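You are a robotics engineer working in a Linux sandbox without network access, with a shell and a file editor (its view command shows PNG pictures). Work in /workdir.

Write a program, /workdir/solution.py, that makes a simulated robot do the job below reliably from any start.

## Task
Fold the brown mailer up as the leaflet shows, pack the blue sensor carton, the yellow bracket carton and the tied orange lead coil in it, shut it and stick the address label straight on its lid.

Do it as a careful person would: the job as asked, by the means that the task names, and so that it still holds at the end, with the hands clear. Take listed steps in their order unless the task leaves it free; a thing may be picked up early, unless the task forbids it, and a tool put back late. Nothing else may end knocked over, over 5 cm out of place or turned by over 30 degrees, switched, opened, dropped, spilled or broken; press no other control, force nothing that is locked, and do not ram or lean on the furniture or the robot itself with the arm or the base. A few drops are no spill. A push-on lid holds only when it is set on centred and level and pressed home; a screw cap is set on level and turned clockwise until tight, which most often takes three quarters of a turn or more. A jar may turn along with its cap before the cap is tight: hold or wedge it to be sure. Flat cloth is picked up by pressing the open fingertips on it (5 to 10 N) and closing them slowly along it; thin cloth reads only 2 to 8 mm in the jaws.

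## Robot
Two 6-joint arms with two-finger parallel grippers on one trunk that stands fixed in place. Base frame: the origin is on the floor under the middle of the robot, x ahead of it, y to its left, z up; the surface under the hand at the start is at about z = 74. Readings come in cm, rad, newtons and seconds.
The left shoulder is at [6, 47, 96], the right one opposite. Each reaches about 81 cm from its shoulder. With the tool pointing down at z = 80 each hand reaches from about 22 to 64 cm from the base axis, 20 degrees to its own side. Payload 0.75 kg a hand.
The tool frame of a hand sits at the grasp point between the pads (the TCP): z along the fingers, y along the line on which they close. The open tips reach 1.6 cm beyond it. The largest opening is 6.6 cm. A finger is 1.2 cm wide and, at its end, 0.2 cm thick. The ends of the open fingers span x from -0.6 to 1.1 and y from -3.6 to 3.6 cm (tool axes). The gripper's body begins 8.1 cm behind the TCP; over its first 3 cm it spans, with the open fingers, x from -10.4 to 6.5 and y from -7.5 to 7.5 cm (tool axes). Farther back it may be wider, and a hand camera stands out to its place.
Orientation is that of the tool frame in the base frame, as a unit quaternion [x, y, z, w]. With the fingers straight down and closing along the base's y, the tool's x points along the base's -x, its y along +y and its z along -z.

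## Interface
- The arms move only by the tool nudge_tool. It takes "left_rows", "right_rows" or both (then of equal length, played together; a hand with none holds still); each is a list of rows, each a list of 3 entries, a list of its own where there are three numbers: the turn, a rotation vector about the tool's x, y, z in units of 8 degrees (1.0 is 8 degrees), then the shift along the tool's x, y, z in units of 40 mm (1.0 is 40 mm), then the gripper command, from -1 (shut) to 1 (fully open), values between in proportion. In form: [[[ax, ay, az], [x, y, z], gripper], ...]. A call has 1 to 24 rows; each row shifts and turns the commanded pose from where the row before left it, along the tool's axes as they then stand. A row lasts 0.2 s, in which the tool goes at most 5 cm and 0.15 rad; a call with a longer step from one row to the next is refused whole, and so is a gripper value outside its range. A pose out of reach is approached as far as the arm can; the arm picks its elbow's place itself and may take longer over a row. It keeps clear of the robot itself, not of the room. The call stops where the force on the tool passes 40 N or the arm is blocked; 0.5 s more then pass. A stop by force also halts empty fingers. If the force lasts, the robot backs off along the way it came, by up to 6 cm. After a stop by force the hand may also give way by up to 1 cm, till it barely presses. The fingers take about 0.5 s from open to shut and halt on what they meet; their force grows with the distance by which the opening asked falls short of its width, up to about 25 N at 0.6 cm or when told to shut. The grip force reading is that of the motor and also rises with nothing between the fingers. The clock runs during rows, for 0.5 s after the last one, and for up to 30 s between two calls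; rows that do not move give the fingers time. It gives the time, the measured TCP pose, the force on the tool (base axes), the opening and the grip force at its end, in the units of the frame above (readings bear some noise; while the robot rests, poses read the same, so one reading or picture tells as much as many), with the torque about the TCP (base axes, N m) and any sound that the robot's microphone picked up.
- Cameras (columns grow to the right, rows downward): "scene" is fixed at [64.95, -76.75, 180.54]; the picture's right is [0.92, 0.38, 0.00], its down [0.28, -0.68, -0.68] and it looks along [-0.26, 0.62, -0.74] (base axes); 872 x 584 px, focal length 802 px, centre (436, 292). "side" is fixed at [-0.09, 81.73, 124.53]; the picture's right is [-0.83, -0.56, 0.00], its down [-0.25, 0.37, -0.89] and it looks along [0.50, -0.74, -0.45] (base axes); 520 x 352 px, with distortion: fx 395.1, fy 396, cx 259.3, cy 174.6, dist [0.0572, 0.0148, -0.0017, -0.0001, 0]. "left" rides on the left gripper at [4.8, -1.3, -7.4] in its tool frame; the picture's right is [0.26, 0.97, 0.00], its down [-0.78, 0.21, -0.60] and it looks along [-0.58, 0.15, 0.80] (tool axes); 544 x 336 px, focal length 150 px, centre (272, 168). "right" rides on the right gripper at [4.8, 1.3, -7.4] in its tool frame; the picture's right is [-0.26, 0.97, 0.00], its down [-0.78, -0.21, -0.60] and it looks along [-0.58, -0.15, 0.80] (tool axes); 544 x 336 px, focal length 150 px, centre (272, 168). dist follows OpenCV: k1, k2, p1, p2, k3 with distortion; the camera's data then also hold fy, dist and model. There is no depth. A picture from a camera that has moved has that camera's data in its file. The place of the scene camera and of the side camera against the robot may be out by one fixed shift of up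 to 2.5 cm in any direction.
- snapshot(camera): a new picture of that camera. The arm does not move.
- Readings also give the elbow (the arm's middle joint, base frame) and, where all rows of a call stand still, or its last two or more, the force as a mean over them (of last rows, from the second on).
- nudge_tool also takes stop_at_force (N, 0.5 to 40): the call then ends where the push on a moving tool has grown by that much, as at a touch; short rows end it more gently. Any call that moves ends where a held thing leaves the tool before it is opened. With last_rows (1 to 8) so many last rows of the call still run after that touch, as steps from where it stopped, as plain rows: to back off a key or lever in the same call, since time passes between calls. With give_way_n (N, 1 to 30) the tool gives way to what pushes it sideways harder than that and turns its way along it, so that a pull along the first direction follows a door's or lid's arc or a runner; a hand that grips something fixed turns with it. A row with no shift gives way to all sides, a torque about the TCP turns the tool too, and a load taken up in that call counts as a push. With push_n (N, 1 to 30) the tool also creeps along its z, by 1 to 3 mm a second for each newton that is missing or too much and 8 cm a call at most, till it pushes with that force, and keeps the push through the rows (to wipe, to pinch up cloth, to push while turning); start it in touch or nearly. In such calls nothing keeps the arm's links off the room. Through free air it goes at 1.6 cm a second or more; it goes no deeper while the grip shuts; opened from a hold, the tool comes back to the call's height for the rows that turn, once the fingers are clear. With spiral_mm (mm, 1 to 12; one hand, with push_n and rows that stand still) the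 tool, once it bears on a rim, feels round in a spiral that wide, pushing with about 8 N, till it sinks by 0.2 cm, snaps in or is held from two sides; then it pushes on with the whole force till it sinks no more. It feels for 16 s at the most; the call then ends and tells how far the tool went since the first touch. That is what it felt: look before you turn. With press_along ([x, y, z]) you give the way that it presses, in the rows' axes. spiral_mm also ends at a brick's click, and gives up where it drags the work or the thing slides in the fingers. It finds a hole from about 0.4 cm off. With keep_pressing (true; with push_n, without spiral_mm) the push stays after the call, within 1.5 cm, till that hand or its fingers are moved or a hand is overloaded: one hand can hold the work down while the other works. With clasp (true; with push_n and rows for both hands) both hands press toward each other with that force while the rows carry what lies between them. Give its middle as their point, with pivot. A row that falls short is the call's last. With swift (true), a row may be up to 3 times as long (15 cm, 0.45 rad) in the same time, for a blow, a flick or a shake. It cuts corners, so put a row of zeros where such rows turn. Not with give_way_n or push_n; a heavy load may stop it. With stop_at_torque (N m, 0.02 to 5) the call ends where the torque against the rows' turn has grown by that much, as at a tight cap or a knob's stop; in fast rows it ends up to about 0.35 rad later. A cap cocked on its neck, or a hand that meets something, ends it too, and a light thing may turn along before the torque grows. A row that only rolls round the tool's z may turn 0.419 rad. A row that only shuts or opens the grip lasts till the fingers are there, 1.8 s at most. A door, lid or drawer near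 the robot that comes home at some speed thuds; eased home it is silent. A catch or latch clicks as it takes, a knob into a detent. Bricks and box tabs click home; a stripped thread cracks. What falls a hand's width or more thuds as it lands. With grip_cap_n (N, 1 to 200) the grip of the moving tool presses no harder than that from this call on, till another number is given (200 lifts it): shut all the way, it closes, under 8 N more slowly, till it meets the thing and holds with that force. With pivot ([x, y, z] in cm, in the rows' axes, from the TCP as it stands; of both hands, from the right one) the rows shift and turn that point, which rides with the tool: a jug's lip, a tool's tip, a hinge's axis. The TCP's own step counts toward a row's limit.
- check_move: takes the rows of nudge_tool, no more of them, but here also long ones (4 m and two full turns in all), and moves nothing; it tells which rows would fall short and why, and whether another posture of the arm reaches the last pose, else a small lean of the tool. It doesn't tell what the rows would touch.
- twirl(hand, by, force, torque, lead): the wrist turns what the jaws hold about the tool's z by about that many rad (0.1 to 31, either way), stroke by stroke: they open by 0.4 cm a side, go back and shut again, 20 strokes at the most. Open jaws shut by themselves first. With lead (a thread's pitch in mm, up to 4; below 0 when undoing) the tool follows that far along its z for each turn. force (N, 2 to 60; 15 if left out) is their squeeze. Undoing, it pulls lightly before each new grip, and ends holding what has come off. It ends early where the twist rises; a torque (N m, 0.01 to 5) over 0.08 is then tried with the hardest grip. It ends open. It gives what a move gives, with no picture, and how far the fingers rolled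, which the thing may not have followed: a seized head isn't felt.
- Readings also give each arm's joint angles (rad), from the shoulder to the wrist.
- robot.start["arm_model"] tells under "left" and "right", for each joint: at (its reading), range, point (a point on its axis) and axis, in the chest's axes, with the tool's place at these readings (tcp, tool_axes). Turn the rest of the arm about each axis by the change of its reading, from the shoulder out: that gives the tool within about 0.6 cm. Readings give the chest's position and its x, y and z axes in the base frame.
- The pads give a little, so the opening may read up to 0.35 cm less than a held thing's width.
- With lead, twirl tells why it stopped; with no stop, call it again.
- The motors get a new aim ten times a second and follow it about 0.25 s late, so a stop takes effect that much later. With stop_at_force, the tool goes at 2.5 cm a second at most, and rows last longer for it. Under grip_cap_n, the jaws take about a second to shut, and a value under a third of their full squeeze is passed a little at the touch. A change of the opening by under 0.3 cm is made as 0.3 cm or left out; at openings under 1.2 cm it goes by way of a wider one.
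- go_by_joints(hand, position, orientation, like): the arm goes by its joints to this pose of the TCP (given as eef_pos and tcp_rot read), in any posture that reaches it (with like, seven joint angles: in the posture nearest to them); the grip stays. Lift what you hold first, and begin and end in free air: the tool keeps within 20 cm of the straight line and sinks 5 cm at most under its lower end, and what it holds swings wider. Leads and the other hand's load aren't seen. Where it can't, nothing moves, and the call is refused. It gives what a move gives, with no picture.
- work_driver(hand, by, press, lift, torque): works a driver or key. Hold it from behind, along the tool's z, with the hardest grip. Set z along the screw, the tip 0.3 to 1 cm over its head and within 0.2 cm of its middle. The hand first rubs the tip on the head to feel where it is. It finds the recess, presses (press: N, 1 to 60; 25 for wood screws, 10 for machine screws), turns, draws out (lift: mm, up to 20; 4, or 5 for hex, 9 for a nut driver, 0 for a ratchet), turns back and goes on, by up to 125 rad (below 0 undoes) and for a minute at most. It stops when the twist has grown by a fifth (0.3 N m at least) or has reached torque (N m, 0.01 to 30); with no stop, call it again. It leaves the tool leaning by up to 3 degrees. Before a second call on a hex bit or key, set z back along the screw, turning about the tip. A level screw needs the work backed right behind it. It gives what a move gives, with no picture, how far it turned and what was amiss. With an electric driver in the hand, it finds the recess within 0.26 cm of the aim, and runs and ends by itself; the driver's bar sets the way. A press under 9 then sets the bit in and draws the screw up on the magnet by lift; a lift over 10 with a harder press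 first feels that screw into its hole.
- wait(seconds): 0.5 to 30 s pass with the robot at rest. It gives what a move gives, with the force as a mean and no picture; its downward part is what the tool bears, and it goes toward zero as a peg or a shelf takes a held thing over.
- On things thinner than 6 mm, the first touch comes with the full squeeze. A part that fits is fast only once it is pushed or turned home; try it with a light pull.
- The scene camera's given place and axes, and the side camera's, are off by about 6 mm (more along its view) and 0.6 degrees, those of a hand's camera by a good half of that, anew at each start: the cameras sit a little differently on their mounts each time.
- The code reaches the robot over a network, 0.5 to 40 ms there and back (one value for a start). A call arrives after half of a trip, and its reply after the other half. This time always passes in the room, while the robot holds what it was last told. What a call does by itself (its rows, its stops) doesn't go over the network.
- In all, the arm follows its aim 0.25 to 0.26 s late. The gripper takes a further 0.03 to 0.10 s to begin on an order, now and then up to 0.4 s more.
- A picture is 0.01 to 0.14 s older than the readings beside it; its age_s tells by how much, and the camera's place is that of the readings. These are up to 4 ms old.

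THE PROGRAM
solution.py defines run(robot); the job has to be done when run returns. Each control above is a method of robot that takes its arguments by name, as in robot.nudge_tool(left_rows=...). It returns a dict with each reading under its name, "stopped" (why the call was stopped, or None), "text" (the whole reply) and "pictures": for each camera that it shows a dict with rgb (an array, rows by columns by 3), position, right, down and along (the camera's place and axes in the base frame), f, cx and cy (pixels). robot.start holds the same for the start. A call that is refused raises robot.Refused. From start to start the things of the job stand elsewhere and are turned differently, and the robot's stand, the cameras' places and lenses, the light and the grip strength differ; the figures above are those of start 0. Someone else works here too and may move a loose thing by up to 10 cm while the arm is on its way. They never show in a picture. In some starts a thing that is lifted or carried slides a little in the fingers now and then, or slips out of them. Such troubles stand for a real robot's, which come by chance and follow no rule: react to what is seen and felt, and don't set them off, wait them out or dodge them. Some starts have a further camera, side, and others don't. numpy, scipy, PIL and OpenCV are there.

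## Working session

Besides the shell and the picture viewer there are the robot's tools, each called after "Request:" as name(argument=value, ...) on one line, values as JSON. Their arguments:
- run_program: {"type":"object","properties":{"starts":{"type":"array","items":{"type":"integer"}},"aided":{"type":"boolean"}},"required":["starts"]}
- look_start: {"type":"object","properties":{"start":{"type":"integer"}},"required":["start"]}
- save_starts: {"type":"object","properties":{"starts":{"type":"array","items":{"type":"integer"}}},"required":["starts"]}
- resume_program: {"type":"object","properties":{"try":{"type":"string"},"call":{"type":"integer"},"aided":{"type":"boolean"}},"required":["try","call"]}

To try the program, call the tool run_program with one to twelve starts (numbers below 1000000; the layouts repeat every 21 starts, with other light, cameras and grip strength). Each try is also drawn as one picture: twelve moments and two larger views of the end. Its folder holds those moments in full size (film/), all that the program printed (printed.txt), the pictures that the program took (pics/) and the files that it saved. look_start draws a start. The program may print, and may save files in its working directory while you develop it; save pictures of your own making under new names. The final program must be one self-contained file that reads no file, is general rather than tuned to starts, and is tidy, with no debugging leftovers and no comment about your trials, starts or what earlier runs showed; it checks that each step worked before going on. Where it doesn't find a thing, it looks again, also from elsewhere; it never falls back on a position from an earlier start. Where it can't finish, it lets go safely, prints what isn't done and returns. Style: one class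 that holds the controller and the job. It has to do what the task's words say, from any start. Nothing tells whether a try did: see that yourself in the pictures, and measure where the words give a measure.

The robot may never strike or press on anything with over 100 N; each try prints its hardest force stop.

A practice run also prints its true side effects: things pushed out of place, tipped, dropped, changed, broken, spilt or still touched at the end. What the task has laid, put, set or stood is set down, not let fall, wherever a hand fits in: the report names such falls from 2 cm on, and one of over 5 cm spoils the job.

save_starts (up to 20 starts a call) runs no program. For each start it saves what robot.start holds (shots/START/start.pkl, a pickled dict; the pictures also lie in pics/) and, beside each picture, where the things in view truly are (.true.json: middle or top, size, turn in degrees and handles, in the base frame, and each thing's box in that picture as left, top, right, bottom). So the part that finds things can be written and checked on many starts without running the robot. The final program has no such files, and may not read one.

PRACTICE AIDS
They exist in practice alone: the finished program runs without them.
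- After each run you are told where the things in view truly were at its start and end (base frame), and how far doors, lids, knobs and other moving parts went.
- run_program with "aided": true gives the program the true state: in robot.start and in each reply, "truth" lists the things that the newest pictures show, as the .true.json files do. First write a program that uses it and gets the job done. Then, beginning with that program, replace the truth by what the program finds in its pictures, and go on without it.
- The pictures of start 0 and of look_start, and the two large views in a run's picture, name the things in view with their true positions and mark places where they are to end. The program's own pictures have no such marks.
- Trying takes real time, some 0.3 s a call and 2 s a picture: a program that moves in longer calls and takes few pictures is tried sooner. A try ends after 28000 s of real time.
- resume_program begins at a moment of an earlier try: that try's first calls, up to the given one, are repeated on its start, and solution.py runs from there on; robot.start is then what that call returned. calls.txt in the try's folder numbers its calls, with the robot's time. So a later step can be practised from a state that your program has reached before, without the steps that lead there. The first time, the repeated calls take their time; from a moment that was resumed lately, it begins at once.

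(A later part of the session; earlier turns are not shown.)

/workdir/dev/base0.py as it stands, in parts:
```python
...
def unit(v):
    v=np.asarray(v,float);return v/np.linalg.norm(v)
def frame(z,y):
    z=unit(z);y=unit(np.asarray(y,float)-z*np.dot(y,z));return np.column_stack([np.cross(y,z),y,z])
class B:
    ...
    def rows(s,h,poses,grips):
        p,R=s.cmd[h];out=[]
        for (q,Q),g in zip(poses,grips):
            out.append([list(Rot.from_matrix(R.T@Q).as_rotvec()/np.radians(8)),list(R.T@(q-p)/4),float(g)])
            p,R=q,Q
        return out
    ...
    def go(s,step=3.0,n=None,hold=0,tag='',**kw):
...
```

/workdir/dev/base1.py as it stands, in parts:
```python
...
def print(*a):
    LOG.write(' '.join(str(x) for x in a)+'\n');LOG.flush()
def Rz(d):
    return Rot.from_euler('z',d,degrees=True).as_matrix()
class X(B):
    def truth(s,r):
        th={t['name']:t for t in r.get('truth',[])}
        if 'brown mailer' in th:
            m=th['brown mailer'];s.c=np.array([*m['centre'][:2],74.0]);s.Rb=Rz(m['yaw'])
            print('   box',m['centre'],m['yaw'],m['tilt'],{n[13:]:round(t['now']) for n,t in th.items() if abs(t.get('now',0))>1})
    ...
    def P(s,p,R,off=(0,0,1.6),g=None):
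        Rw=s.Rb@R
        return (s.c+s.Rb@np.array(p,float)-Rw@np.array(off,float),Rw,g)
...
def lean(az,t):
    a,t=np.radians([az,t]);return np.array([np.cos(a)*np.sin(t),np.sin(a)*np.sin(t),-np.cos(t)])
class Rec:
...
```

View /workdir/v/s.png

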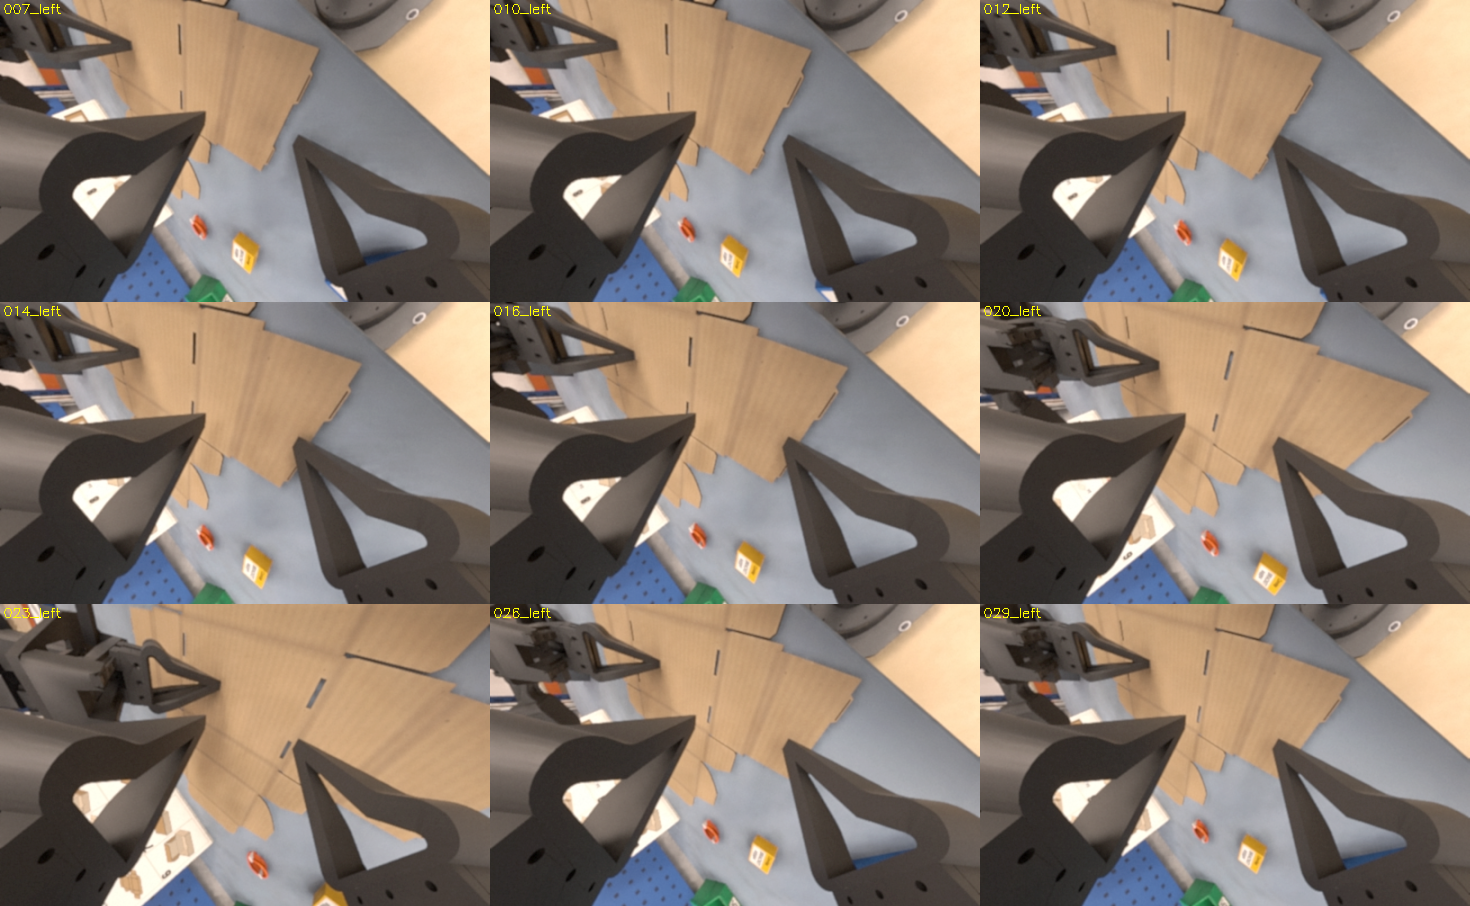

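```bash
cd /workdir/dev; cat > e4.py <<'E'
def run(robot):
    robot=Rec(robot)
    b=X(robot);b.truth(robot.start)
    rng=np.random.default_rng(int(robot.start['left_eef_pos'][0]*100))
    for k in range(14):
        tg={}
        for h,sg in (('left',1),('right',-1)):
            p=np.array([rng.uniform(30,44),sg*rng.uniform(11,24),rng.uniform(84,92)])
            az=-sg*rng.uniform(30,110)
            z=lean(az,rng.uniform(5,45))
            y=Rz(rng.uniform(-60,60))@[0,1,0]
            tg[h]=(p,frame(z,y),rng.choice([-1,1]))
        b.go(**tg,step=rng.choice([2,4]),tag='big')
        robot.snapshot(camera='left');robot.snapshot(camera='right')
        for j in range(3):
            d={h:unit(rng.normal(size=3))*rng.choice([.2,.5,1.2]) for h in tg}
            for i in range(2):
                b.go(**{h:(b.cmd[h][0]+d[h],) for h in tg},n=2,hold=rng.choice([0,2]),tag='small')
E
cat base0.py base1.py e4.py > ../solution.py
```

```text
(no output)
```

Request:
run_program(starts=[17,7], aided=true)

```text
start 17: the program ran to its end; ended at 130 s after 126 calls; force stops 0; side effects: none; picture: runs/007_start17/film.png
truly, at the start (base frame, cm): brown mailer middle [34.4, 3.7, 74.1], turned -70.0 degrees; blue sensor carton middle [29.4, 38.1, 74.9], turned 10.0 degrees; brown mailer inside top [34.8, 3.9, 74.3], turned -70.0 degrees; yellow bracket carton middle [45.1, 34.3, 74.9], turned 33.0 degrees; tied orange lead coil middle [55.9, 27.4, 74.8], turned -127.0 degrees; address label middle [49.5, -32.8, 81.5], turned -90.0 degrees; brown mailer right outer wall middle [38.7, -7.8, 74.1], turned to -0.0 degrees (shut 90.0, open 0.0); brown mailer front wall middle [26.4, 0.8, 74.1], turned to 0.0 degrees (shut 90.0, open 0.0);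 brown mailer right front ear middle [30.5, -10.0, 74.1], turned to -0.0 degrees (shut 90.0, open 0.0); brown mailer back wall middle [42.4, 6.7, 74.1], turned to -0.0 degrees (shut 90.0, open 0.0); brown mailer right wall top middle [39.8, -10.8, 74.1], turned to 0.0 degrees (shut 90.0, open 0.0); brown mailer right back ear middle [46.3, -4.1, 74.1], turned to 0.0 degrees (shut 90.0, open 0.0); brown mailer right inner wall middle [40.9, -13.8, 74.1], turned to 0.0 degrees (shut 90.0, open 0.0); brown mailer left outer wall middle [30.1, 15.2, 74.1], turned to -0.0 degrees (shut 90.0, open 0.0); brown mailer left front ear middle [22.5, 11.6, 74.1], turned to -0.0 degrees (shut 90.0, open 0.0); brown mailer lid middle [50.3, 9.6, 74.1], turned to -0.0 degrees (shut 90.0, open 0.0)
truly, at the end (base frame, cm): brown mailer middle [34.4, 3.7, 74.1], turned -70.0 degrees; blue sensor carton middle [29.4, 38.1, 74.9], turned 10.0 degrees; brown mailer inside top [34.8, 3.9, 74.3], turned -70.0 degrees; yellow bracket carton middle [45.1, 34.3, 74.9], turned 33.0 degrees; tied orange lead coil middle [55.9, 27.4, 74.8], turned -127.0 degrees; address label middle [49.5, -32.8, 81.5], turned -90.0 degrees; brown mailer right front ear middle [30.5, -10.0, 74.1], turned to -0.0 degrees (shut 90.0, open 0.0); brown mailer left lid wing middle [46.8, 19.3, 74.1], turned to 0.0 degrees (shut 90.0, open 0.0); brown mailer left back ear middle [38.3, 17.4, 74.1], turned to 0.0 degrees (shut 90.0, open 0.0); brown mailer right wall top middle [39.8, -10.8, 74.1], turned to 0.0 degrees (shut 90.0, open 0.0); brown mailer right inner wall middle [40.9, -13.8, 74.1], turned to 0.0 degrees (shut 90.0, open 0.0); brown mailer lid middle [50.3, 9.6, 74.1], turned to -0.0 degrees (shut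 90.0, open 0.0); brown mailer back wall middle [42.4, 6.7, 74.1], turned to -0.0 degrees (shut 90.0, open 0.0); brown mailer right outer wall middle [38.7, -7.8, 74.1], turned to -0.0 degrees (shut 90.0, open 0.0); brown mailer left outer wall middle [30.1, 15.2, 74.1], turned to -0.0 degrees (shut 90.0, open 0.0); brown mailer left wall top middle [29.0, 18.2, 74.1], turned to 0.0 degrees (shut 90.0, open 0.0)
truly, parts that move: brown mailer right outer wall turns from 90 (shut) to 0 (open) degrees: -0 at the start, -0 to -0 on the way, -0 at the end; brown mailer front wall turns from 90 (shut) to 0 (open) degrees: 0 at the start, 0 to 0 on the way, 0 at the end; brown mailer right front ear turns from 90 (shut) to 0 (open) degrees: -0 at the start, -0 to -0 on the way, -0 at the end; brown mailer back wall turns from 90 (shut) to 0 (open) degrees: -0 at the start, -0 to -0 on the way, -0 at the end; brown mailer right wall top turns from 90 (shut) to 0 (open) degrees: 0 at the start, 0 to 0 on the way, 0 at the end; brown mailer right back ear turns from 90 (shut) to 0 (open) degrees: 0 at the start, 0 to 0 on the way, 0 at the end; brown mailer right inner wall turns from 90 (shut) to 0 (open) degrees: 0 at the start, 0 to 0 on the way, 0 at the end; brown mailer left outer wall turns from 90 (shut) to 0 (open) degrees: -0 at the start, -0 to -0 on the way, -0 at the end

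start 7: the program ran to its end; ended at 128 s after 126 calls; force stops 0; side effects: none; picture: runs/007_start7/film.png
truly, at the start (base frame, cm): brown mailer middle [37.7, -5.7, 74.1], turned -111.0 degrees; blue sensor carton middle [66.7, 36.6, 74.9], turned 103.0 degrees; brown mailer inside top [38.1, -5.8, 74.3], turned -111.0 degrees; yellow bracket carton middle [36.2, 25.1, 74.9], turned -84.0 degrees; tied orange lead coil middle [58.0, 23.5, 74.8], turned 89.0 degrees; address label middle [51.3, -37.9, 81.5], turned -57.0 degrees; brown mailer front wall middle [29.8, -2.6, 74.1], turned to 0.0 degrees (shut 90.0, open 0.0); brown mailer right outer wall middle [33.2, -17.1, 74.1], turned to -0.0 degrees (shut 90.0, open 0.0); brown mailer right front ear middle [25.7, -13.3, 74.1], turned to -0.0 degrees (shut 90.0, open 0.0); brown mailer right wall top middle [32.0, -20.1, 74.1], turned to 0.0 degrees (shut 90.0, open 0.0); brown mailer back wall middle [45.7, -8.8, 74.1], turned to -0.0 degrees (shut 90.0, open 0.0); brown mailer right back ear middle [41.3, -19.4, 74.1], turned to 0.0 degrees (shut 90.0, open 0.0); brown mailer right inner wall middle [30.9, -23.1, 74.1], turned to 0.0 degrees (shut 90.0, open 0.0); brown mailer left outer wall middle [42.2, 5.7, 74.1], turned to -0.0 degrees (shut 90.0, open 0.0); brown mailer left front ear middle [34.0, 8.1, 74.1], turned to -0.0 degrees (shut 90.0, open 0.0); brown mailer left back ear middle [49.7, 1.9, 74.1], turned to 0.0 degrees (shut 90.0, open 0.0)
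truly, at the end (base frame, cm): brown mailer middle [37.7, -5.7, 74.1], turned -111.0 degrees; blue sensor carton middle [66.7, 36.6, 74.9], turned 103.0 degrees; brown mailer inside top [38.1, -5.8, 74.3], turned -111.0 degrees; yellow bracket carton middle [36.2, 25.1, 74.9], turned -84.0 degrees; tied orange lead coil middle [58.0, 23.5, 74.8], turned 89.0 degrees; address label middle [51.3, -37.9, 81.5], turned -57.0 degrees; brown mailer right outer wall middle [33.2, -17.1, 74.1], turned to -0.0 degrees (shut 90.0, open 0.0); brown mailer right wall top middle [32.0, -20.1, 74.1], turned to 0.0 degrees (shut 90.0, open 0.0); brown mailer right inner wall middle [30.9, -23.1, 74.1], turned to 0.0 degrees (shut 90.0, open 0.0); brown mailer right front ear middle [25.7, -13.3, 74.1], turned to -0.0 degrees (shut 90.0, open 0.0); brown mailer right back ear middle [41.3, -19.4, 74.1], turned to 0.0 degrees (shut 90.0, open 0.0); brown mailer front wall middle [29.8, -2.6, 74.1], turned to 0.0 degrees (shut 90.0, open 0.0); brown mailer back wall middle [45.7, -8.8, 74.1], turned to -0.0 degrees (shut 90.0, open 0.0); brown mailer left inner wall middle [44.5, 11.7, 74.1], turned to 0.0 degrees (shut 90.0, open 0.0); brown mailer left wall top middle [43.3, 8.7, 74.1], turned to 0.0 degrees (shut 90.0, open 0.0); brown mailer right lid wing middle [49.8, -21.5, 74.1], turned to 0.0 degrees (shut 90.0, open 0.0)
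truly, parts that move: brown mailer front wall turns from 90 (shut) to 0 (open) degrees: 0 at the start, 0 to 0 on the way, 0 at the end; brown mailer right outer wall turns from 90 (shut) to 0 (open) degrees: -0 at the start, -0 to -0 on the way, -0 at the end; brown mailer right front ear turns from 90 (shut) to 0 (open) degrees: -0 at the start, -0 to -0 on the way, -0 at the end; brown mailer right wall top turns from 90 (shut) to 0 (open) degrees: 0 at the start, 0 to 0 on the way, 0 at the end; brown mailer back wall turns from 90 (shut) to 0 (open) degrees: -0 at the start, -0 to -0 on the way, -0 at the end; brown mailer right back ear turns from 90 (shut) to 0 (open) degrees: 0 at the start, 0 to 0 on the way, 0 at the end; brown mailer right inner wall turns from 90 (shut) to 0 (open) degrees: 0 at the start, 0 to 0 on the way, 0 at the end; brown mailer left outer wall turns from 90 (shut) to 0 (open) degrees: -0 at the start, -0 to -0 on the way, -0 at the end
```

```bash
cd /workdir/dev; cat > kin0.py <<'E'
import numpy as np,pickle,glob
from scipy.spatial.transform import Rotation as Rot
np.set_printoptions(precision=3,suppress=True,linewidth=170)
def rz(a): c,s=np.cos(a),np.sin(a);return np.array([[c,-s,0],[s,c,0],[0,0,1.]])
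def ry(a): c,s=np.cos(a),np.sin(a);return np.array([[c,0,s],[0,1.,0],[-s,0,c]])
L=[5.955,30.,30.,19.97]
def fk(h,q,L=L):
    p=np.array([6,47 if h=='left' else -47,96.]);R=rz(q[0]);P=[p,p];A=[R[:,2],R[:,1]]
    R=R@ry(q[1]);p=p+R@[L[0],0,L[1]];P.append(p);A.append(R[:,1])
    R=R@ry(q[2]);p=p+R@[0,0,L[2]];P.append(p);A.append(R[:,2])
    R=R@rz(q[3]);P.append(p);A.append(R[:,1])
    R=R@ry(q[4]);P.append(p);A.append(R[:,2])
    p=p+R[:,2]*L[3];R=R@rz(q[5])
    J=np.array([np.r_[np.cross(a,p-o)/100,a] for a,o in zip(A,P)]).T
    return p,R,J
def getq(o,h):
    q=np.array(o[h+'_joint angles'])[[0,1,3,4,5,6]]
    return q*([-1,1,1,-1,1,-1] if h=='left' else 1)
def ik(h,p,R,q):
    q=q.copy()
    for i in range(6):
        a,A,J=fk(h,q);q+=np.linalg.solve(J,np.r_[(p-a)/100,Rot.from_matrix(R@A.T).as_rotvec()])
    return q
def load(d):
    f=open(d+'/rec.pkl','rb');out=[]
    while True:
        try: out.append(pickle.load(f))
        except EOFError: return out
def pose(o,h): return np.array(o[h+'_eef_pos']),Rot.from_quat(o[h+'_tcp_rot']).as_matrix()
E
cat > id1.py <<'E'
from kin0 import *
from scipy.optimize import least_squares
D={}
for d in ('../runs/007_start17','../runs/007_start7'):
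    rec=load(d)
    for h in ('left','right'):
        p,R=pose(rec[0][2],h);rows=[];qp=getq(rec[0][2],h)
        for n,kw,o in rec[1:]:
            if n!='nudge_tool':continue
            for a,s,g in kw[h+'_rows']:
                p=p+R@np.array(s)*4;R=R@Rot.from_rotvec(np.radians(8)*np.array(a)).as_matrix()
            q=getq(o,h);pm,Rm=pose(o,h);a,A,J=fk(h,q)
            qm=ik(h,pm,Rm,q);qc=ik(h,p,R,q)
            tau=J.T@np.r_[o[h+'_force'],o[h+'_ft_torque']]
            rows.append((q,qm,qc,tau,pm-a,qm-qp));qp=qm
        D[d,h]=[np.array(x) for x in zip(*rows)]
        q,qm,qc,tau,e,dq=D[d,h]
        print(d,h,'fk err',e.mean(0),e.std(0))
        for j in range(6):
            x=(q-qc)[:,j]
            A=np.c_[x,np.ones(len(x))];c=np.linalg.lstsq(A,tau[:,j],rcond=None)[0]
            print('  j',j,'kp %.1f off %.3f res %.3f'%(c[0],c[1],np.std(A@c-tau[:,j])),'err mean+ %.4f mean- %.4f'%(np.median(x[dq[:,j]>.004]),np.median(x[dq[:,j]<-.004])),'sd %.4f %.4f'%(np.std(x[dq[:,j]>.004]),np.std(x[dq[:,j]<-.004])),'tau+- %.2f %.2f'%(np.median(tau[dq[:,j]>.004,j]),np.median(tau[dq[:,j]<-.004,j])))
pickle.dump(D,open('id.pkl','wb'))
E
python3 id1.py; python3 -c "import matplotlib" 
```

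```text
../runs/007_start17 left fk err [ 0.01  -0.003  0.   ] [0.028 0.025 0.03 ]
  j 0 kp 29.5 off -0.090 res 0.316 err mean+ -0.0040 mean- 0.0077 sd 0.0030 0.0019 tau+- -0.23 0.18
  j 1 kp 20.3 off 0.025 res 0.406 err mean+ -0.0075 mean- 0.0081 sd 0.0017 0.0035 tau+- -0.12 0.14
  j 2 kp 115.9 off 0.410 res 0.463 err mean+ -0.0095 mean- 0.0041 sd 0.0035 0.0040 tau+- -0.92 1.13
  j 3 kp 0.1 off -0.004 res 0.141 err mean+ 0.0076 mean- 0.0096 sd 0.0074 0.0069 tau+- 0.09 -0.12
  j 4 kp 8.7 off 0.112 res 0.464 err mean+ 0.0024 mean- 0.0042 sd 0.0034 0.0039 tau+- 0.51 -0.02
  j 5 kp 1.9 off 0.004 res 0.036 err mean+ -0.0096 mean- 0.0016 sd 0.0056 0.0096 tau+- -0.03 0.03
../runs/007_start17 right fk err [ 0.009  0.005 -0.003] [0.027 0.023 0.032]
  j 0 kp 21.7 off 0.034 res 0.286 err mean+ -0.0072 mean- 0.0024 sd 0.0012 0.0017 tau+- -0.13 0.07
  j 1 kp 19.5 off 0.166 res 0.400 err mean+ -0.0110 mean- 0.0090 sd 0.0029 0.0059 tau+- -0.08 0.14
  j 2 kp 99.0 off -0.101 res 0.539 err mean+ -0.0063 mean- 0.0113 sd 0.0039 0.0033 tau+- -1.13 1.05
  j 3 kp -0.1 off -0.021 res 0.141 err mean+ 0.0091 mean- 0.0107 sd 0.0643 0.0543 tau+- 0.08 -0.07
  j 4 kp -17.6 off 0.075 res 0.510 err mean+ 0.0028 mean- 0.0054 sd 0.0048 0.0048 tau+- -0.03 -0.01
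  j 5 kp 0.1 off -0.009 res 0.038 err mean+ -0.0133 mean- -0.0011 sd 0.0111 0.0728 tau+- -0.03 0.01
../runs/007_start7 left fk err [ 0.001 -0.005 -0.005] [0.026 0.026 0.036]
  j 0 kp 4.9 off -0.114 res 0.286 err mean+ -0.0077 mean- 0.0069 sd 0.0134 0.0190 tau+- -0.20 0.09
  j 1 kp 5.9 off 0.144 res 0.427 err mean+ -0.0069 mean- 0.0090 sd 0.0264 0.0320 tau+- 0.16 0.24
  j 2 kp 3.6 off 0.532 res 1.004 err mean+ -0.0899 mean- -0.0726 sd 0.0281 0.0178 tau+- -1.06 1.24
  j 3 kp 0.0 off 0.001 res 0.132 err mean+ 0.0408 mean- 0.1358 sd 0.4657 0.3916 tau+- 0.05 -0.04
  j 4 kp -0.1 off 0.150 res 0.552 err mean+ 0.1359 mean- 0.1443 sd 0.0124 0.0706 tau+- 0.47 -0.17
  j 5 kp -0.0 off -0.009 res 0.047 err mean+ 0.0390 mean- 0.0517 sd 0.2858 0.4358 tau+- -0.04 0.03
../runs/007_start7 right fk err [ 0.009  0.001 -0.001] [0.023 0.027 0.035]
  j 0 kp 20.7 off 0.008 res 0.276 err mean+ -0.0061 mean- 0.0079 sd 0.0028 0.0028 tau+- -0.25 0.23
  j 1 kp 12.8 off 0.089 res 0.426 err mean+ -0.0067 mean- 0.0115 sd 0.0033 0.0057 tau+- 0.09 0.19
  j 2 kp 108.1 off -0.177 res 0.567 err mean+ -0.0042 mean- 0.0105 sd 0.0035 0.0035 tau+- -0.86 1.25
  j 3 kp -1.1 off -0.011 res 0.138 err mean+ 0.0155 mean- 0.0167 sd 0.0092 0.0099 tau+- 0.03 -0.06
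  j 4 kp -4.6 off 0.097 res 0.577 err mean+ -0.0043 mean- 0.0004 sd 0.0039 0.0047 tau+- 0.51 -0.02
  j 5 kp 1.2 off 0.014 res 0.036 err mean+ -0.0153 mean- -0.0060 sd 0.0086 0.0095 tau+- -0.02 0.03
Traceback (most recent call last):
  File "<string>", line 1, in <module>
    import matplotlib
ModuleNotFoundError: No module named 'matplotlib'
```

```bash
cd /workdir/dev; grep -v -e '^big' -e '^small' -e '   box' ../runs/007_start7/log.txt | cut -c1-300| head -5;  grep -v -e '^big' -e '^small' -e '   box' ../runs/007_start17/log.txt | cut -c1-300| head -5; cat > t.py <<'E'
from kin0 import *
D=pickle.load(open('id.pkl','rb'))
np.set_printoptions(precision=1,suppress=True,linewidth=170,formatter={'float':lambda x:'%6.1f'%x})
q,qm,qc,tau,e,dq=D['../runs/007_start17','left']
for i in range(0,42): print(i%7,(q-qc)[i]*1000,np.clip(dq[i]*1000,-99,99),tau[i]*10)
q,qm,qc,tau,e,dq=D['../runs/007_start7','left']
for i in range(0,98,14): print(i%7,(q-qc)[i]*1000,q[i]*10)
E
python3 t.py
```

```text
0 [   4.7  -10.2   -4.2   12.7    1.0  -15.0] [ -99.0   34.6   99.0  -99.0  -99.0   99.0] [  -2.0   -3.0   -2.3   -1.1    0.2   -0.4]
1 [  -8.6   -7.5   -6.3    9.7   -1.1  -14.0] [  -1.2    7.0    6.4  -10.0  -12.4   17.3] [  -3.8   -7.1   -7.0   -2.0   -0.7   -0.3]
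2 [  -7.9   -8.0   -4.2    7.9   -0.4  -11.3] [  12.7    4.4    7.2  -10.0   -7.7   22.2] [  -3.6   -5.6   -8.6   -2.4   -2.1   -0.6]
3 [  -8.2   -6.1   -0.2    7.2   -5.2  -10.8] [   2.8    0.2    1.0   -1.5    1.7    3.4] [  -1.9   -5.1   -3.2   -1.4   -0.4   -0.3]
4 [  -5.4   -5.2    3.9    6.5   -3.9   -9.2] [   6.9    0.5   -0.8   -0.4    8.3    6.1] [  -2.0   -1.8    4.4   -0.5    3.1   -0.2]
5 [  -6.2   -7.1   -6.7    8.3   -1.1  -10.2] [  23.5    5.4   13.8  -20.2  -19.6   45.5] [   1.5   -2.6   -5.1   -0.4   -1.8   -0.4]
6 [  -5.6   -6.5   -8.8    6.6    1.1  -10.4] [  27.2   11.8   17.4  -28.3  -17.8   54.2] [  -1.2   -7.4   -7.5   -1.3   -1.3   -0.2]
0 [   5.5   -4.9    3.7   22.1    6.7  -16.2] [ -99.0   99.0   -6.5   99.0  -99.0  -99.0] [   6.0   -0.6    9.1    0.5    4.7    0.1]
1 [   6.3   -4.6   -5.1   24.1    8.2  -19.6] [  -0.2   -0.1   -0.5    3.8   -4.8   -5.9] [   0.7   -3.8   -1.4    0.6    0.2    0.5]
2 [   7.0   -4.4   -9.9   23.9    5.7  -19.7] [  -1.1   -0.4    1.3    9.8   -8.9   -8.8] [   7.2   -4.2   -2.8    1.0   -0.3    0.3]
3 [   5.5   -4.0   -6.7   26.7    6.2  -24.8] [   1.2    8.0   -1.3  -17.2   -0.8   17.4] [   1.9   -4.7   -1.5    0.7    0.4    0.5]
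4 [   3.9   -7.7   -3.5   28.7    5.7  -30.0] [  -0.9    3.1    1.1    6.8   -4.1   -9.4] [  -6.2   -0.5    5.1   -0.3    3.0    0.2]
5 [   7.8   -5.8    5.6   18.6    0.9  -13.1] [ -14.8   29.3  -28.9   44.7    5.0  -53.9] [   2.6    2.3   10.0    0.5    4.4    0.4]
6 [   7.6   -8.0    6.0   18.7    3.5  -13.3] [ -20.0   27.5  -39.0   52.1   14.7  -67.4] [   4.6   -2.7    5.6    0.0    2.6   -0.3]
0 [   6.4   -2.8    6.2    7.6    2.3   -8.5] [ -99.0   -4.8  -99.0  -99.0   99.0   99.0] [   0.2    2.6   15.8   -0.1    9.3   -0.3]
1 [   9.1    3.9    9.5    6.4   -0.7    1.0] [  -4.4    0.3  -29.9    0.1   35.3    2.5] [  -2.9   10.6   15.6   -1.1    6.4    0.1]
2 [   7.7    9.1   10.5    5.2   -1.0    6.4] [  -5.9    0.4  -31.2    0.8   39.3    0.7] [   4.7   13.8   10.4    1.4    1.6    0.1]
3 [   8.5    2.3    5.4    4.9    2.6    8.6] [  -5.6   -0.6   -0.4    1.2   -7.2   -6.3] [   4.1    1.6   10.1    1.2    6.8    0.1]
4 [   8.3   -4.6   -0.3    4.6    3.1    6.9] [  -5.3    1.4   -0.7    1.1  -12.0   -5.9] [   0.5   -4.2    3.8    0.3    4.4    0.4]
5 [   8.9    0.1   -8.7    6.0    4.8    6.9] [  -0.4    0.3    0.1   -1.4   -1.7   -1.8] [  -2.3   -1.2   -3.3   -1.2   -1.0    0.0]
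6 [   8.5    4.8   -7.0    5.3    3.4    6.0] [  -3.0   -0.7   11.8    3.1   -6.9   -2.9] [   1.7   -8.1  -13.2    0.4   -5.4   -0.3]
0 [  -3.9   10.8   -9.5    5.8   -1.9   -8.6] [  99.0  -74.9   99.0  -99.0  -99.0   99.0] [   0.1    1.4   -9.2   -1.3   -5.7    0.0]
1 [  -4.2    8.9   -7.1    4.2   -0.7   -6.2] [   3.9    1.2    4.8   -6.1    1.7   13.7] [   2.4   -3.3  -11.5   -1.5   -5.0   -0.4]
2 [  -3.5    7.9   -6.7    5.7    0.6   -6.8] [   3.3   -0.6    5.4   -2.9   -2.6    7.0] [   1.8   -1.6  -12.9   -1.7   -6.5   -0.0]
3 [  -1.6   -8.9    4.7    4.9    0.9   -5.5] [   0.3   -0.8    0.6   -4.1   -5.7    2.6] [  -3.7   -0.4    3.6   -0.2    3.6   -0.0]
4 [   0.3   -8.6    9.3    5.1   -1.1   -5.1] [  -0.2   16.5   -7.1   -2.7   -6.6    3.1] [  -3.2    1.8   11.4    1.2    6.6   -0.2]
5 [   0.7  -10.5    7.0    4.4   -0.1   -4.9] [   0.5   13.2   -0.8  -11.3  -11.7   13.9] [  -4.1   -0.8    9.5    0.4    6.6   -0.5]
6 [   1.0   -8.4    6.0    6.0    1.6   -8.0] [  -1.5   14.8   -3.6   -3.5   -8.8    2.8] [  -2.8   -1.7   10.8    1.4    7.3    0.0]
0 [  -2.9   -6.5    5.9   10.6    4.5    1.6] [  81.5   47.2  -99.0  -99.0   99.0  -99.0] [  -3.9    1.5   14.0    3.6    8.2    0.4]
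1 [  -2.7   -7.0   -2.2   10.1    5.8   -7.0] [  -0.9    1.4   -3.2   -0.5   -4.0   -6.5] [  -5.1   -6.2    3.2    0.1    5.2    0.1]
2 [  -2.5   -7.6   -8.3   11.7    5.2  -11.7] [   1.4   -1.1    2.8   -8.3   -6.6    6.5] [  -2.1   -8.9   -4.8   -1.9    1.4   -0.2]
3 [  -4.3   -6.1   -0.0    9.7    2.3   -9.1] [   0.2    6.2    0.8   -1.1   -0.3    1.3] [  -5.6   -2.4    2.2   -0.6    3.0   -0.4]
4 [  -4.0   -7.5    5.2    7.7    2.4   -7.5] [   1.7    4.0   -5.5    2.7    4.5   -2.3] [  -5.6    3.3   11.0    1.3    5.6   -0.2]
5 [  -2.4   -4.7   -3.6   11.8    3.9  -14.0] [   0.2    1.0   -1.6    1.3    0.7   -0.4] [  -5.9   -2.4    3.5   -0.5    4.6   -0.2]
6 [  -2.9   -1.9   -9.4    9.9    4.4   -7.5] [   0.2    0.3    5.9   -8.9   -5.4   14.3] [  -5.7   -7.0   -8.9   -3.4   -0.8   -0.0]
0 [  -6.4    6.5   -6.1    1.0   -1.6   -3.4] [  43.0  -99.0   99.0  -99.0  -99.0   99.0] [   3.9    0.4  -13.3   -2.5   -4.5   -0.5]
1 [  -6.6    8.3   -5.6   -4.8   -1.1    2.8] [   1.6   -8.2   19.9  -27.5   -3.3   28.9] [  -1.0    0.9  -11.0   -2.0   -2.0    0.0]
2 [  -4.8    9.1   -9.9   -3.6    0.2   -1.0] [   2.0   -8.9   15.3  -11.3   -0.7   14.3] [   5.7    3.1  -10.3   -1.8   -5.3   -0.3]
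3 [  -4.7    3.1   -5.6   -3.5   -1.2    0.9] [   6.4   -1.7    1.9   -4.2    0.9   10.6] [   1.8   -0.8  -10.4   -1.7   -3.2    0.1]
4 [  -2.4   -4.9   -5.2   -6.5   -2.7    4.0] [   5.6   -0.4    1.9  -15.9   -0.6   21.6] [  -3.6   -2.8   -1.0   -1.0    2.0   -0.5]
5 [   8.4   -8.8    8.7   -4.7    0.7    3.1] [ -21.5   26.8   -6.2  -28.8  -23.2    4.6] [  -1.3   -2.6    6.7    1.2    2.9   -0.1]
6 [  11.5   -8.0    9.3   -2.4    2.2    1.8] [ -29.4   33.3  -22.4  -29.3  -20.7   11.5] [   1.6   -3.6    6.4    0.6    1.7   -0.7]
0 [  42.4  -68.7  -39.4 -866.2  -40.4  975.1] [  -8.2    0.4   23.2    9.7    1.6  -26.9]
0 [ -11.1   20.1 -106.9   40.8  152.3   29.6] [  -5.4    3.3   16.7   -1.2   11.6   -5.2]
0 [  -0.8   34.2  -85.3  102.4  132.1  -58.1] [  -6.0    3.8   17.0   -6.9   10.5   -8.8]
0 [  -4.2   -7.3  -69.9   28.8  137.7   64.1] [  -6.2    2.8   18.6   -0.5    9.2   -5.9]
0 [   6.9   -6.5  -71.3   20.4  148.6   75.9] [  -7.6    1.4   19.1   -1.5    8.9  -15.2]
0 [ -12.5    2.0  -73.2   34.2  131.8   54.6] [  -6.1    4.1   16.7   -0.4   10.4  -10.7]
0 [   5.0   40.9  -79.1   32.4  141.8   29.1] [  -7.8    3.4   16.1   -2.3   11.1   -2.2]
```

```bash
cd /workdir/dev; cat > t.py <<'E'
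from kin0 import *
import collections
c=collections.Counter()
for d in ('../runs/007_start17','../runs/007_start7'):
  rec=load(d)
  for i,(n,kw,o) in enumerate(rec):
    ks=[k for k in o if k not in rec[0][2] and 'allow' not in k and k not in('taken','truth')]
    ls=[l for l in o['text'].split('\n') if not any(l.startswith(x) for x in('time','left_','right_','chest','taken','right joints','left joints'))]
    if ks or ls or o['stopped']: print(d,i,ks,ls,o['stopped'])
E
python3 t.py; head -8 ../runs/007_start7/log.txt; grep big ../runs/007_start7/log.txt | sed -n 3,10p
```

```text
../runs/007_start17 4 ['left_mean force', 'right_mean force'] [] None
../runs/007_start17 5 ['left_mean force', 'right_mean force'] [] None
../runs/007_start17 7 ['left_mean force', 'right_mean force'] [] None
../runs/007_start17 14 ['left_mean force', 'right_mean force'] [] None
../runs/007_start17 15 ['left_mean force', 'right_mean force'] [] None
../runs/007_start17 16 ['left_mean force', 'right_mean force'] [] None
../runs/007_start17 18 ['left_mean force', 'right_mean force'] [] None
../runs/007_start17 23 ['left_mean force', 'right_mean force'] [] None
../runs/007_start17 24 ['left_mean force', 'right_mean force'] [] None
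../runs/007_start17 25 ['left_mean force', 'right_mean force'] [] None
../runs/007_start17 26 ['left_mean force', 'right_mean force'] [] None
../runs/007_start17 27 ['left_mean force', 'right_mean force'] [] None
../runs/007_start17 31 ['left_mean force', 'right_mean force'] [] None
../runs/007_start17 34 ['left_mean force', 'right_mean force'] [] None
../runs/007_start17 35 ['left_mean force', 'right_mean force'] [] None
../runs/007_start17 36 ['left_mean force', 'right_mean force'] [] None
../runs/007_start17 40 ['left_mean force', 'right_mean force'] [] None
../runs/007_start17 42 ['left_mean force', 'right_mean force'] [] None
../runs/007_start17 43 ['left_mean force', 'right_mean force'] [] None
../runs/007_start17 52 ['left_mean force', 'right_mean force'] [] None
../runs/007_start17 53 ['left_mean force', 'right_mean force'] [] None
../runs/007_start17 59 ['left_mean force', 'right_mean force'] [] None
../runs/007_start17 62 ['left_mean force', 'right_mean force'] [] None
../runs/007_start17 63 ['left_mean force', 'right_mean force'] [] None
../runs/007_start17 67 ['left_mean force', 'right_mean force'] [] None
../runs/007_start17 69 ['left_mean force', 'right_mean force'] [] None
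../runs/007_start17 70 ['left_mean force', 'right_mean force'] [] None
../runs/007_start17 76 ['left_mean force', 'right_mean force'] [] None
../runs/007_start17 79 ['left_mean force', 'right_mean force'] [] None
../runs/007_start17 85 ['left_mean force', 'right_mean force'] [] None
../runs/007_start17 86 ['left_mean force', 'right_mean force'] [] None
../runs/007_start17 88 ['left_mean force', 'right_mean force'] [] None
../runs/007_start17 90 ['left_mean force', 'right_mean force'] [] None
../runs/007_start17 98 ['left_mean force', 'right_mean force'] [] None
../runs/007_start17 103 ['left_mean force', 'right_mean force'] [] None
../runs/007_start17 105 ['left_mean force', 'right_mean force'] [] None
../runs/007_start17 108 ['left_mean force', 'right_mean force'] [] None
../runs/007_start17 113 ['left_mean force', 'right_mean force'] [] None
../runs/007_start17 116 ['left_mean force', 'right_mean force'] [] None
../runs/007_start17 117 ['left_mean force', 'right_mean force'] [] None
../runs/007_start17 122 ['left_mean force', 'right_mean force'] [] None
../runs/007_start17 126 ['left_mean force', 'right_mean force'] [] None
../runs/007_start7 1 ['left hand out of reach, approached as far as the arm can'] ["left hand out of reach, approached as far as the arm can: row 10 (row 10: the arm can't take that pose from this posture; short by 1.7 cm and 0.105 rad)"] None
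../runs/007_start7 6 ['left_mean force', 'right_mean force'] [] None
../runs/007_start7 7 ['left_mean force', 'right_mean force'] [] None
../runs/007_start7 13 ['left_mean force', 'right_mean force'] [] None
../runs/007_start7 14 ['left_mean force', 'right_mean force'] [] None
../runs/007_start7 16 ['left_mean force', 'right_mean force'] [] None
../runs/007_start7 22 ['left_mean force', 'right_mean force'] [] None
../runs/007_start7 31 ['left_mean force', 'right_mean force'] [] None
../runs/007_start7 36 ['left_mean force', 'right_mean force'] [] None
../runs/007_start7 40 ['left_mean force', 'right_mean force'] [] None
../runs/007_start7 42 ['left_mean force', 'right_mean force'] [] None
../runs/007_start7 44 ['left_mean force', 'right_mean force'] [] None
../runs/007_start7 45 ['left_mean force', 'right_mean force'] [] None
../runs/007_start7 49 ['left_mean force', 'right_mean force'] [] None
../runs/007_start7 51 ['left_mean force', 'right_mean force'] [] None
../runs/007_start7 52 ['left_mean force', 'right_mean force'] [] None
../runs/007_start7 54 ['left_mean force', 'right_mean force'] [] None
../runs/007_start7 58 ['left_mean force', 'right_mean force'] [] None
../runs/007_start7 60 ['left_mean force', 'right_mean force'] [] None
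../runs/007_start7 62 ['left_mean force', 'right_mean force'] [] None
../runs/007_start7 68 ['left_mean force', 'right_mean force'] [] None
../runs/007_start7 69 ['left_mean force', 'right_mean force'] [] None
../runs/007_start7 70 ['left_mean force', 'right_mean force'] [] None
../runs/007_start7 72 ['left_mean force', 'right_mean force'] [] None
../runs/007_start7 76 ['left_mean force', 'right_mean force'] [] None
../runs/007_start7 78 ['left_mean force', 'right_mean force'] [] None
../runs/007_start7 81 ['left_mean force', 'right_mean force'] [] None
../runs/007_start7 86 ['left_mean force', 'right_mean force'] [] None
../runs/007_start7 87 ['left_mean force', 'right_mean force'] [] None
../runs/007_start7 88 ['left_mean force', 'right_mean force'] [] None
../runs/007_start7 89 ['left_mean force', 'right_mean force'] [] None
../runs/007_start7 94 ['left_mean force', 'right_mean force'] [] None
../runs/007_start7 95 ['left_mean force', 'right_mean force'] [] None
../runs/007_start7 96 ['left_mean force', 'right_mean force'] [] None
../runs/007_start7 99 ['left_mean force', 'right_mean force'] [] None
../runs/007_start7 104 ['left_mean force', 'right_mean force'] [] None
../runs/007_start7 107 ['left_mean force', 'right_mean force'] [] None
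../runs/007_start7 116 ['left_mean force', 'right_mean force'] [] None
../runs/007_start7 121 ['left_mean force', 'right_mean force'] [] None
../runs/007_start7 123 ['left_mean force', 'right_mean force'] [] None
   box [37.7, -5.7, 74.1] -111.0 0 {}
big      t=2.7 l tip[-21.93  -9.52  14.14] err[-0.53  0.18  2.19] F[0.51 0.62 1.2 ] gap 0.0 
big      t=2.7 r tip[ 5.14  6.56 16.49] err[-0.16 -0.2   0.55] F[-1.51  0.6   1.1 ] gap 0.0 
small    t=3.6 l tip[-21.95  -9.56  14.04] err[-0.55  0.19  2.28] F[-0.91  1.26  1.4 ] gap 0.0 
small    t=3.6 r tip[ 5.43  6.07 16.12] err[-0.    0.29 -0.51] F[-4.43  2.05 -0.5 ] gap 0.0 
small    t=4.5 l tip[-21.94  -9.58  13.76] err[-0.55  0.23  2.2 ] F[0.28 0.11 1.2 ] gap 0.0 
small    t=4.5 r tip[ 5.46  4.99 16.78] err[-0.09  0.16 -0.57] F[-4.41  2.27 -0.1 ] gap 0.0 
small    t=5.8 l tip[-22.07 -10.05  13.33] err[-0.7   0.23  1.97] F[ 1.28  2.53 -0.1 ] gap 0.0 
big      t=11.2 l tip[-13.34 -13.55  14.85] err[-0.57 -0.86  1.47] F[-0.7  -3.48  0.5 ] gap 0.0 
big      t=11.2 r tip[ 8.98  9.17 11.68] err[-0.29 -0.27 -0.46] F[-4.22  2.34 -2.  ] gap 0.0 
big      t=20.2 l tip[-28.33  -7.39  14.42] err[0.04 0.37 1.92] F[ 0.49 -3.78  0.2 ] gap 0.0 
big      t=20.2 r tip[10.98 -3.5  11.69] err[-0.21  0.22 -0.19] F[-3.24  1.75 -1.2 ] gap 6.6 
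big      t=29.4 l tip[-16.96  -7.84  12.28] err[ 0.01 -0.87  1.35] F[ 0.32 -3.63  0.3 ] gap 0.0 
big      t=29.4 r tip[ 5.65  8.06 10.85] err[ 0.06 -0.65  0.  ] F[ 3.98 -2.01  0.3 ] gap 0.0 
big      t=38.8 l tip[-15.66  -7.28  15.2 ] err[-0.36 -0.45  0.15] F[-0.32 -0.01 -2.4 ] gap 6.6 
big      t=38.8 r tip[15.93  5.75 13.42] err[-0.39 -0.15 -0.33] F[-3.58  2.91 -0.7 ] gap 6.6 
```

```bash
cd /workdir/dev; cat > base2.py <<'E'
import numpy as np, cv2, pickle, time
from scipy.spatial.transform import Rotation as Rot
np.set_printoptions(precision=2,suppress=True,linewidth=160)
LOG=open('log.txt','w')
def print(*a):
    LOG.write(' '.join(str(x) for x in a)+'\n');LOG.flush()
class Rec:
    def __init__(s,r):
        s._r=r;s.start=r.start;s.Refused=r.Refused;s._f=open('rec.pkl','wb');s._put('start',{},r.start)
    def _put(s,n,kw,out):
        o={k:v for k,v in out.items() if k!='pictures'}
        pickle.dump((n,kw,o),s._f);s._f.flush()
    def __getattr__(s,n):
        def f(**kw):
            out=getattr(s._r,n)(**kw);s._put(n,kw,out);return out
        return f
def unit(v):
    v=np.asarray(v,float);return v/np.linalg.norm(v)
def frame(z,y):
    z=unit(z);y=unit(np.asarray(y,float)-z*np.dot(y,z));return np.column_stack([np.cross(y,z),y,z])
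def rz(a): c,s=np.cos(a),np.sin(a);return np.array([[c,-s,0],[s,c,0],[0,0,1.]])
def ry(a): c,s=np.cos(a),np.sin(a);return np.array([[c,0,s],[0,1.,0],[-s,0,c]])
def Rz(d): return rz(np.radians(d))
def lean(az,t):
    a,t=np.radians([az,t]);return np.array([np.cos(a)*np.sin(t),np.sin(a)*np.sin(t),-np.cos(t)])
KP=np.array([43,265,227,78,37,10.4])
def fk(h,q):
    p=np.array([6,47 if h=='left' else -47,96.]);R=rz(q[0]);P=[p,p];A=[R[:,2],R[:,1]]
    R=R@ry(q[1]);p=p+R@[5.955,0,30];P.append(p);A.append(R[:,1])
    R=R@ry(q[2]);p=p+R[:,2]*30;P.append(p);A.append(R[:,2])
    R=R@rz(q[3]);P.append(p);A.append(R[:,1])
    R=R@ry(q[4]);P.append(p);A.append(R[:,2])
    p=p+R[:,2]*19.97;R=R@rz(q[5]);A=np.array(A)
    return p,R,np.vstack([np.cross(A,p-np.array(P)).T/100,A.T])
def ik(h,p,R,q):
    q=q.copy()
    for i in range(20):
        a,A,J=fk(h,q);e=np.r_[(p-a)/100,Rot.from_matrix(R@A.T).as_rotvec()]
        if np.abs(e).max()<1e-5:break
        q+=np.linalg.solve(J.T@J+1e-7*np.eye(6),J.T@e)
    return q
class X:
    def __init__(s,robot):
        s.r=Rec(robot);s.last=robot.start;s.cmd={};s.g={};s.des={};s.dir={};s.lag={};s.F={};s.off={}
        for h in('left','right'):
            s.cmd[h]=s.des[h]=s.pose(h);s.g[h]=s.last[h+'_finger_gap']/3.3-1;s.dir[h]=np.zeros(6);s.F[h]=np.zeros(3);s.off[h]=(0,0,1.6)
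            s.lag[h]=np.array([[.006,.008,.008,.002,.002,.004],[-.006,-.008,-.008,-.002,-.002,-.004]])
            s.g[h]=float(np.clip(s.g[h],-1,1))
    def pose(s,h):
        return np.array(s.last[h+'_eef_pos'],float),Rot.from_quat(s.last[h+'_tcp_rot']).as_matrix()
    def q(s,h):
        q=np.array(s.last[h+'_joint angles'])[[0,1,3,4,5,6]]*([-1,1,1,-1,1,-1] if h=='left' else 1)
        return ik(h,*s.pose(h),q)
    def lin(s,a,b,n,off=(0,0,0)):
        (p0,R0),(p,R)=a[:2],b[:2];rv=Rot.from_matrix(R0.T@R).as_rotvec();off=np.array(off,float);out=[]
        for t in np.arange(1,n+1)/n:
            Q=R0@Rot.from_rotvec(rv*t).as_matrix();out.append(((p0+R0@off)*(1-t)+(p+R@off)*t-Q@off,Q))
        return out
    def go(s,step=3.0,n=1,hold=0,tag='',learn=True,**kw):
        tg={h:kw.pop(h) for h in('left','right') if h in kw};N=n
        for h,ts in tg.items():
            if not isinstance(ts,list): tg[h]=[ts]
        K=len(next(iter(tg.values())));paths={h:[] for h in tg}
        for k in range(K):
            N=n;T={}
            for h in tg:
                p0,R0=s.des[h];t=list(tg[h][k])+[None]*(4-len(tg[h][k]))
                t[0]=p0 if t[0] is None else np.array(t[0],float)
                if t[1] is None:t[1]=R0
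                if t[2] is None:t[2]=s.g[h]
                t[3]=s.F[h] if t[3] is None else np.array(t[3],float)
                T[h]=t;N=max(N,int(np.ceil(np.linalg.norm(t[0]-p0)/step)),int(np.ceil(Rot.from_matrix(R0.T@t[1]).magnitude()/.11)))
            for h,t in T.items():
                for i,(p,R) in enumerate(s.lin(s.des[h],t,N,s.off[h])):
                    f=(i+1)/N;paths[h].append((p,R,t[2],s.F[h]+(t[3]-s.F[h])*f))
                s.des[h]=(t[0],t[1]);s.g[h]=t[2];s.F[h]=t[3]
        for h in paths: paths[h]+=[paths[h][-1]]*hold
        return s.play(paths,tag,learn,**kw)
    def play(s,paths,tag,learn,**kw):
        rows={};cm={};info={}
        for h,P in paths.items():
            q=ref=s.q(h);q0=q.copy();ref=q.copy();p0,R0=s.cmd[h];rows[h]=[];cm[h]=[];run=np.zeros(6)
            for p,R,g,F in P:
                q=ik(h,p,R,q);d=q-ref;m=np.abs(d)>.001
                nd=np.where(m,np.sign(d),s.dir[h]);run=np.where(nd==s.dir[h],run,0)+np.where(m,np.abs(d),0);s.dir[h]=nd;ref[m]=q[m]
                o=np.where(nd>0,s.lag[h][0],np.where(nd<0,s.lag[h][1],s.lag[h].mean(0)))
                qc=q+o+fk(h,q)[2][:3].T@F/KP;a,A,_=fk(h,qc)
                rows[h].append([list(Rot.from_matrix(R0.T@A).as_rotvec()/np.radians(8)),list(R0.T@(a-p0)/4),float(g)]);p0,R0=a,A;cm[h].append((a,A))
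            info[h]=(qc,run)
        N=len(rows[h])
        for i in range(0,N,24):
            s.last=s.r.nudge_tool(**{h+'_rows':r[i:i+24] for h,r in rows.items()},**kw)
            for h in rows: s.cmd[h]=cm[h][i:i+24][-1]
            if s.last['stopped'] or any('reach' in k for k in s.last):
                print('!!!',s.last['stopped'],[(k,v) for k,v in s.last.items() if 'reach' in k]);learn=False
                for h in rows: s.cmd[h]=s.des[h]=s.pose(h);s.F[h]=np.zeros(3)
                break
        for h in rows:
            if learn and not s.F[h].any():
                qc,run=info[h];e=qc-s.q(h)
                for j in range(6):
                    if run[j]>.01:
                        k=0 if s.dir[h][j]>0 else 1;d=np.clip(e[j]-s.lag[h][k,j],-.01,.01);s.lag[h][k,j]+=.6*d;s.lag[h][1-k,j]+=.3*d
        s.rep(rows,tag);return s.last
    def truth(s,r):
        th={t['name']:t for t in r.get('truth',[])}
        if 'brown mailer' in th:
            m=th['brown mailer'];s.c=np.array([*m['centre'][:2],74.0]);s.Rb=Rz(m['yaw'])
            print('   box',m['centre'],m['yaw'],m['tilt'],{n[13:]:round(t['now']) for n,t in th.items() if abs(t.get('now',0))>1})
    def snap(s,*cams):
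        for c in cams or ('scene',):
            r=s.r.snapshot(camera=c);s.truth(r)
    def P(s,h,p,R,g=None,F=None):
        Rw=s.Rb@R
        return (s.c+s.Rb@np.array(p,float)-Rw@np.array(s.off[h],float),Rw,g,None if F is None else s.Rb@np.array(F,float))
    def tip(s,h):
        p,R=s.pose(h);return s.Rb.T@(p+R@np.array(s.off[h],float)-s.c)
    def rep(s,hs,tag):
        for h in hs:
            p,R=s.pose(h);c,C=s.des[h]
            print(f"{tag:8s} t={s.last['time']:.1f} {h[0]} tip{s.tip(h)} err{s.Rb.T@(p-c)} F{s.Rb.T@np.array(s.last[h+'_force'])} gap {s.last[h+'_finger_gap']}",{k:v for k,v in s.last.items() if 'sound' in k or 'hear' in k} or '')
    def to(s,h,p,R,g=None,F=None,**kw):
        return s.go(**{h:s.P(h,p,R,g,F)},**kw)
    def press(s,h,N,**kw):
        s.des[h]=s.pose(h);return s.go(**{h:(None,None,None,[0,0,-N])},n=2,tag='press',**kw)
E
cat > e3.py <<'E'
def run(robot):
    b=X(robot);b.truth(robot.start)
    RR=frame(lean(180,25),[-1,0,0])
    b.to('right',[2,0,8],RR,-1,tag='above')
    b.to('right',[2,0,2],RR,-1,tag='above')
    b.to('right',[2,0,-.2],RR,step=1,tag='hold',learn=False)
    b.press('right',10)
    RL=frame(lean(0,35),[-1,0,0]);b.off['left']=(0,3.3,1.6)
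    b.to('left',[-23.5,0,6],RL,1,tag='above')
    b.to('left',[-22.5,0,1],RL,step=1,tag='down')
    b.to('left',[-22.5,0,-.2],RL,step=.4,tag='down',learn=False)
    z=b.tip('left')[2]
    b.snap('left')
    b.to('left',[-22.5,0,z+.03],RL,tag='relax',learn=False)
    for u in (-22,-21.5,-21,-20.7):
        b.to('left',[u,0,z+.03],RL,step=.2,tag='slide',learn=False)
    b.snap('left')
    b.to('left',[-20.5,0,z+.8],RL,step=.2,tag='lift',learn=False)
    b.snap('left')
    b.to('left',[-20,0,z+2],RL,step=.3,tag='lift',learn=False)
    b.snap('left')
    b.to('left',[-16,0,3.5],RL,step=.5,tag='in',learn=False)
    b.snap('left')
    b.to('left',[-9.5,0,4.5],RL,step=.5,tag='in',learn=False)
    b.snap('scene','left')
    b.to('left',[-20,0,4.5],RL,step=1,tag='out')
    b.snap('scene','left')
    robot.wait(seconds=10)
    b.snap('left')
E
cat base2.py e3.py > ../solution.py
```

```text
(no output)
```

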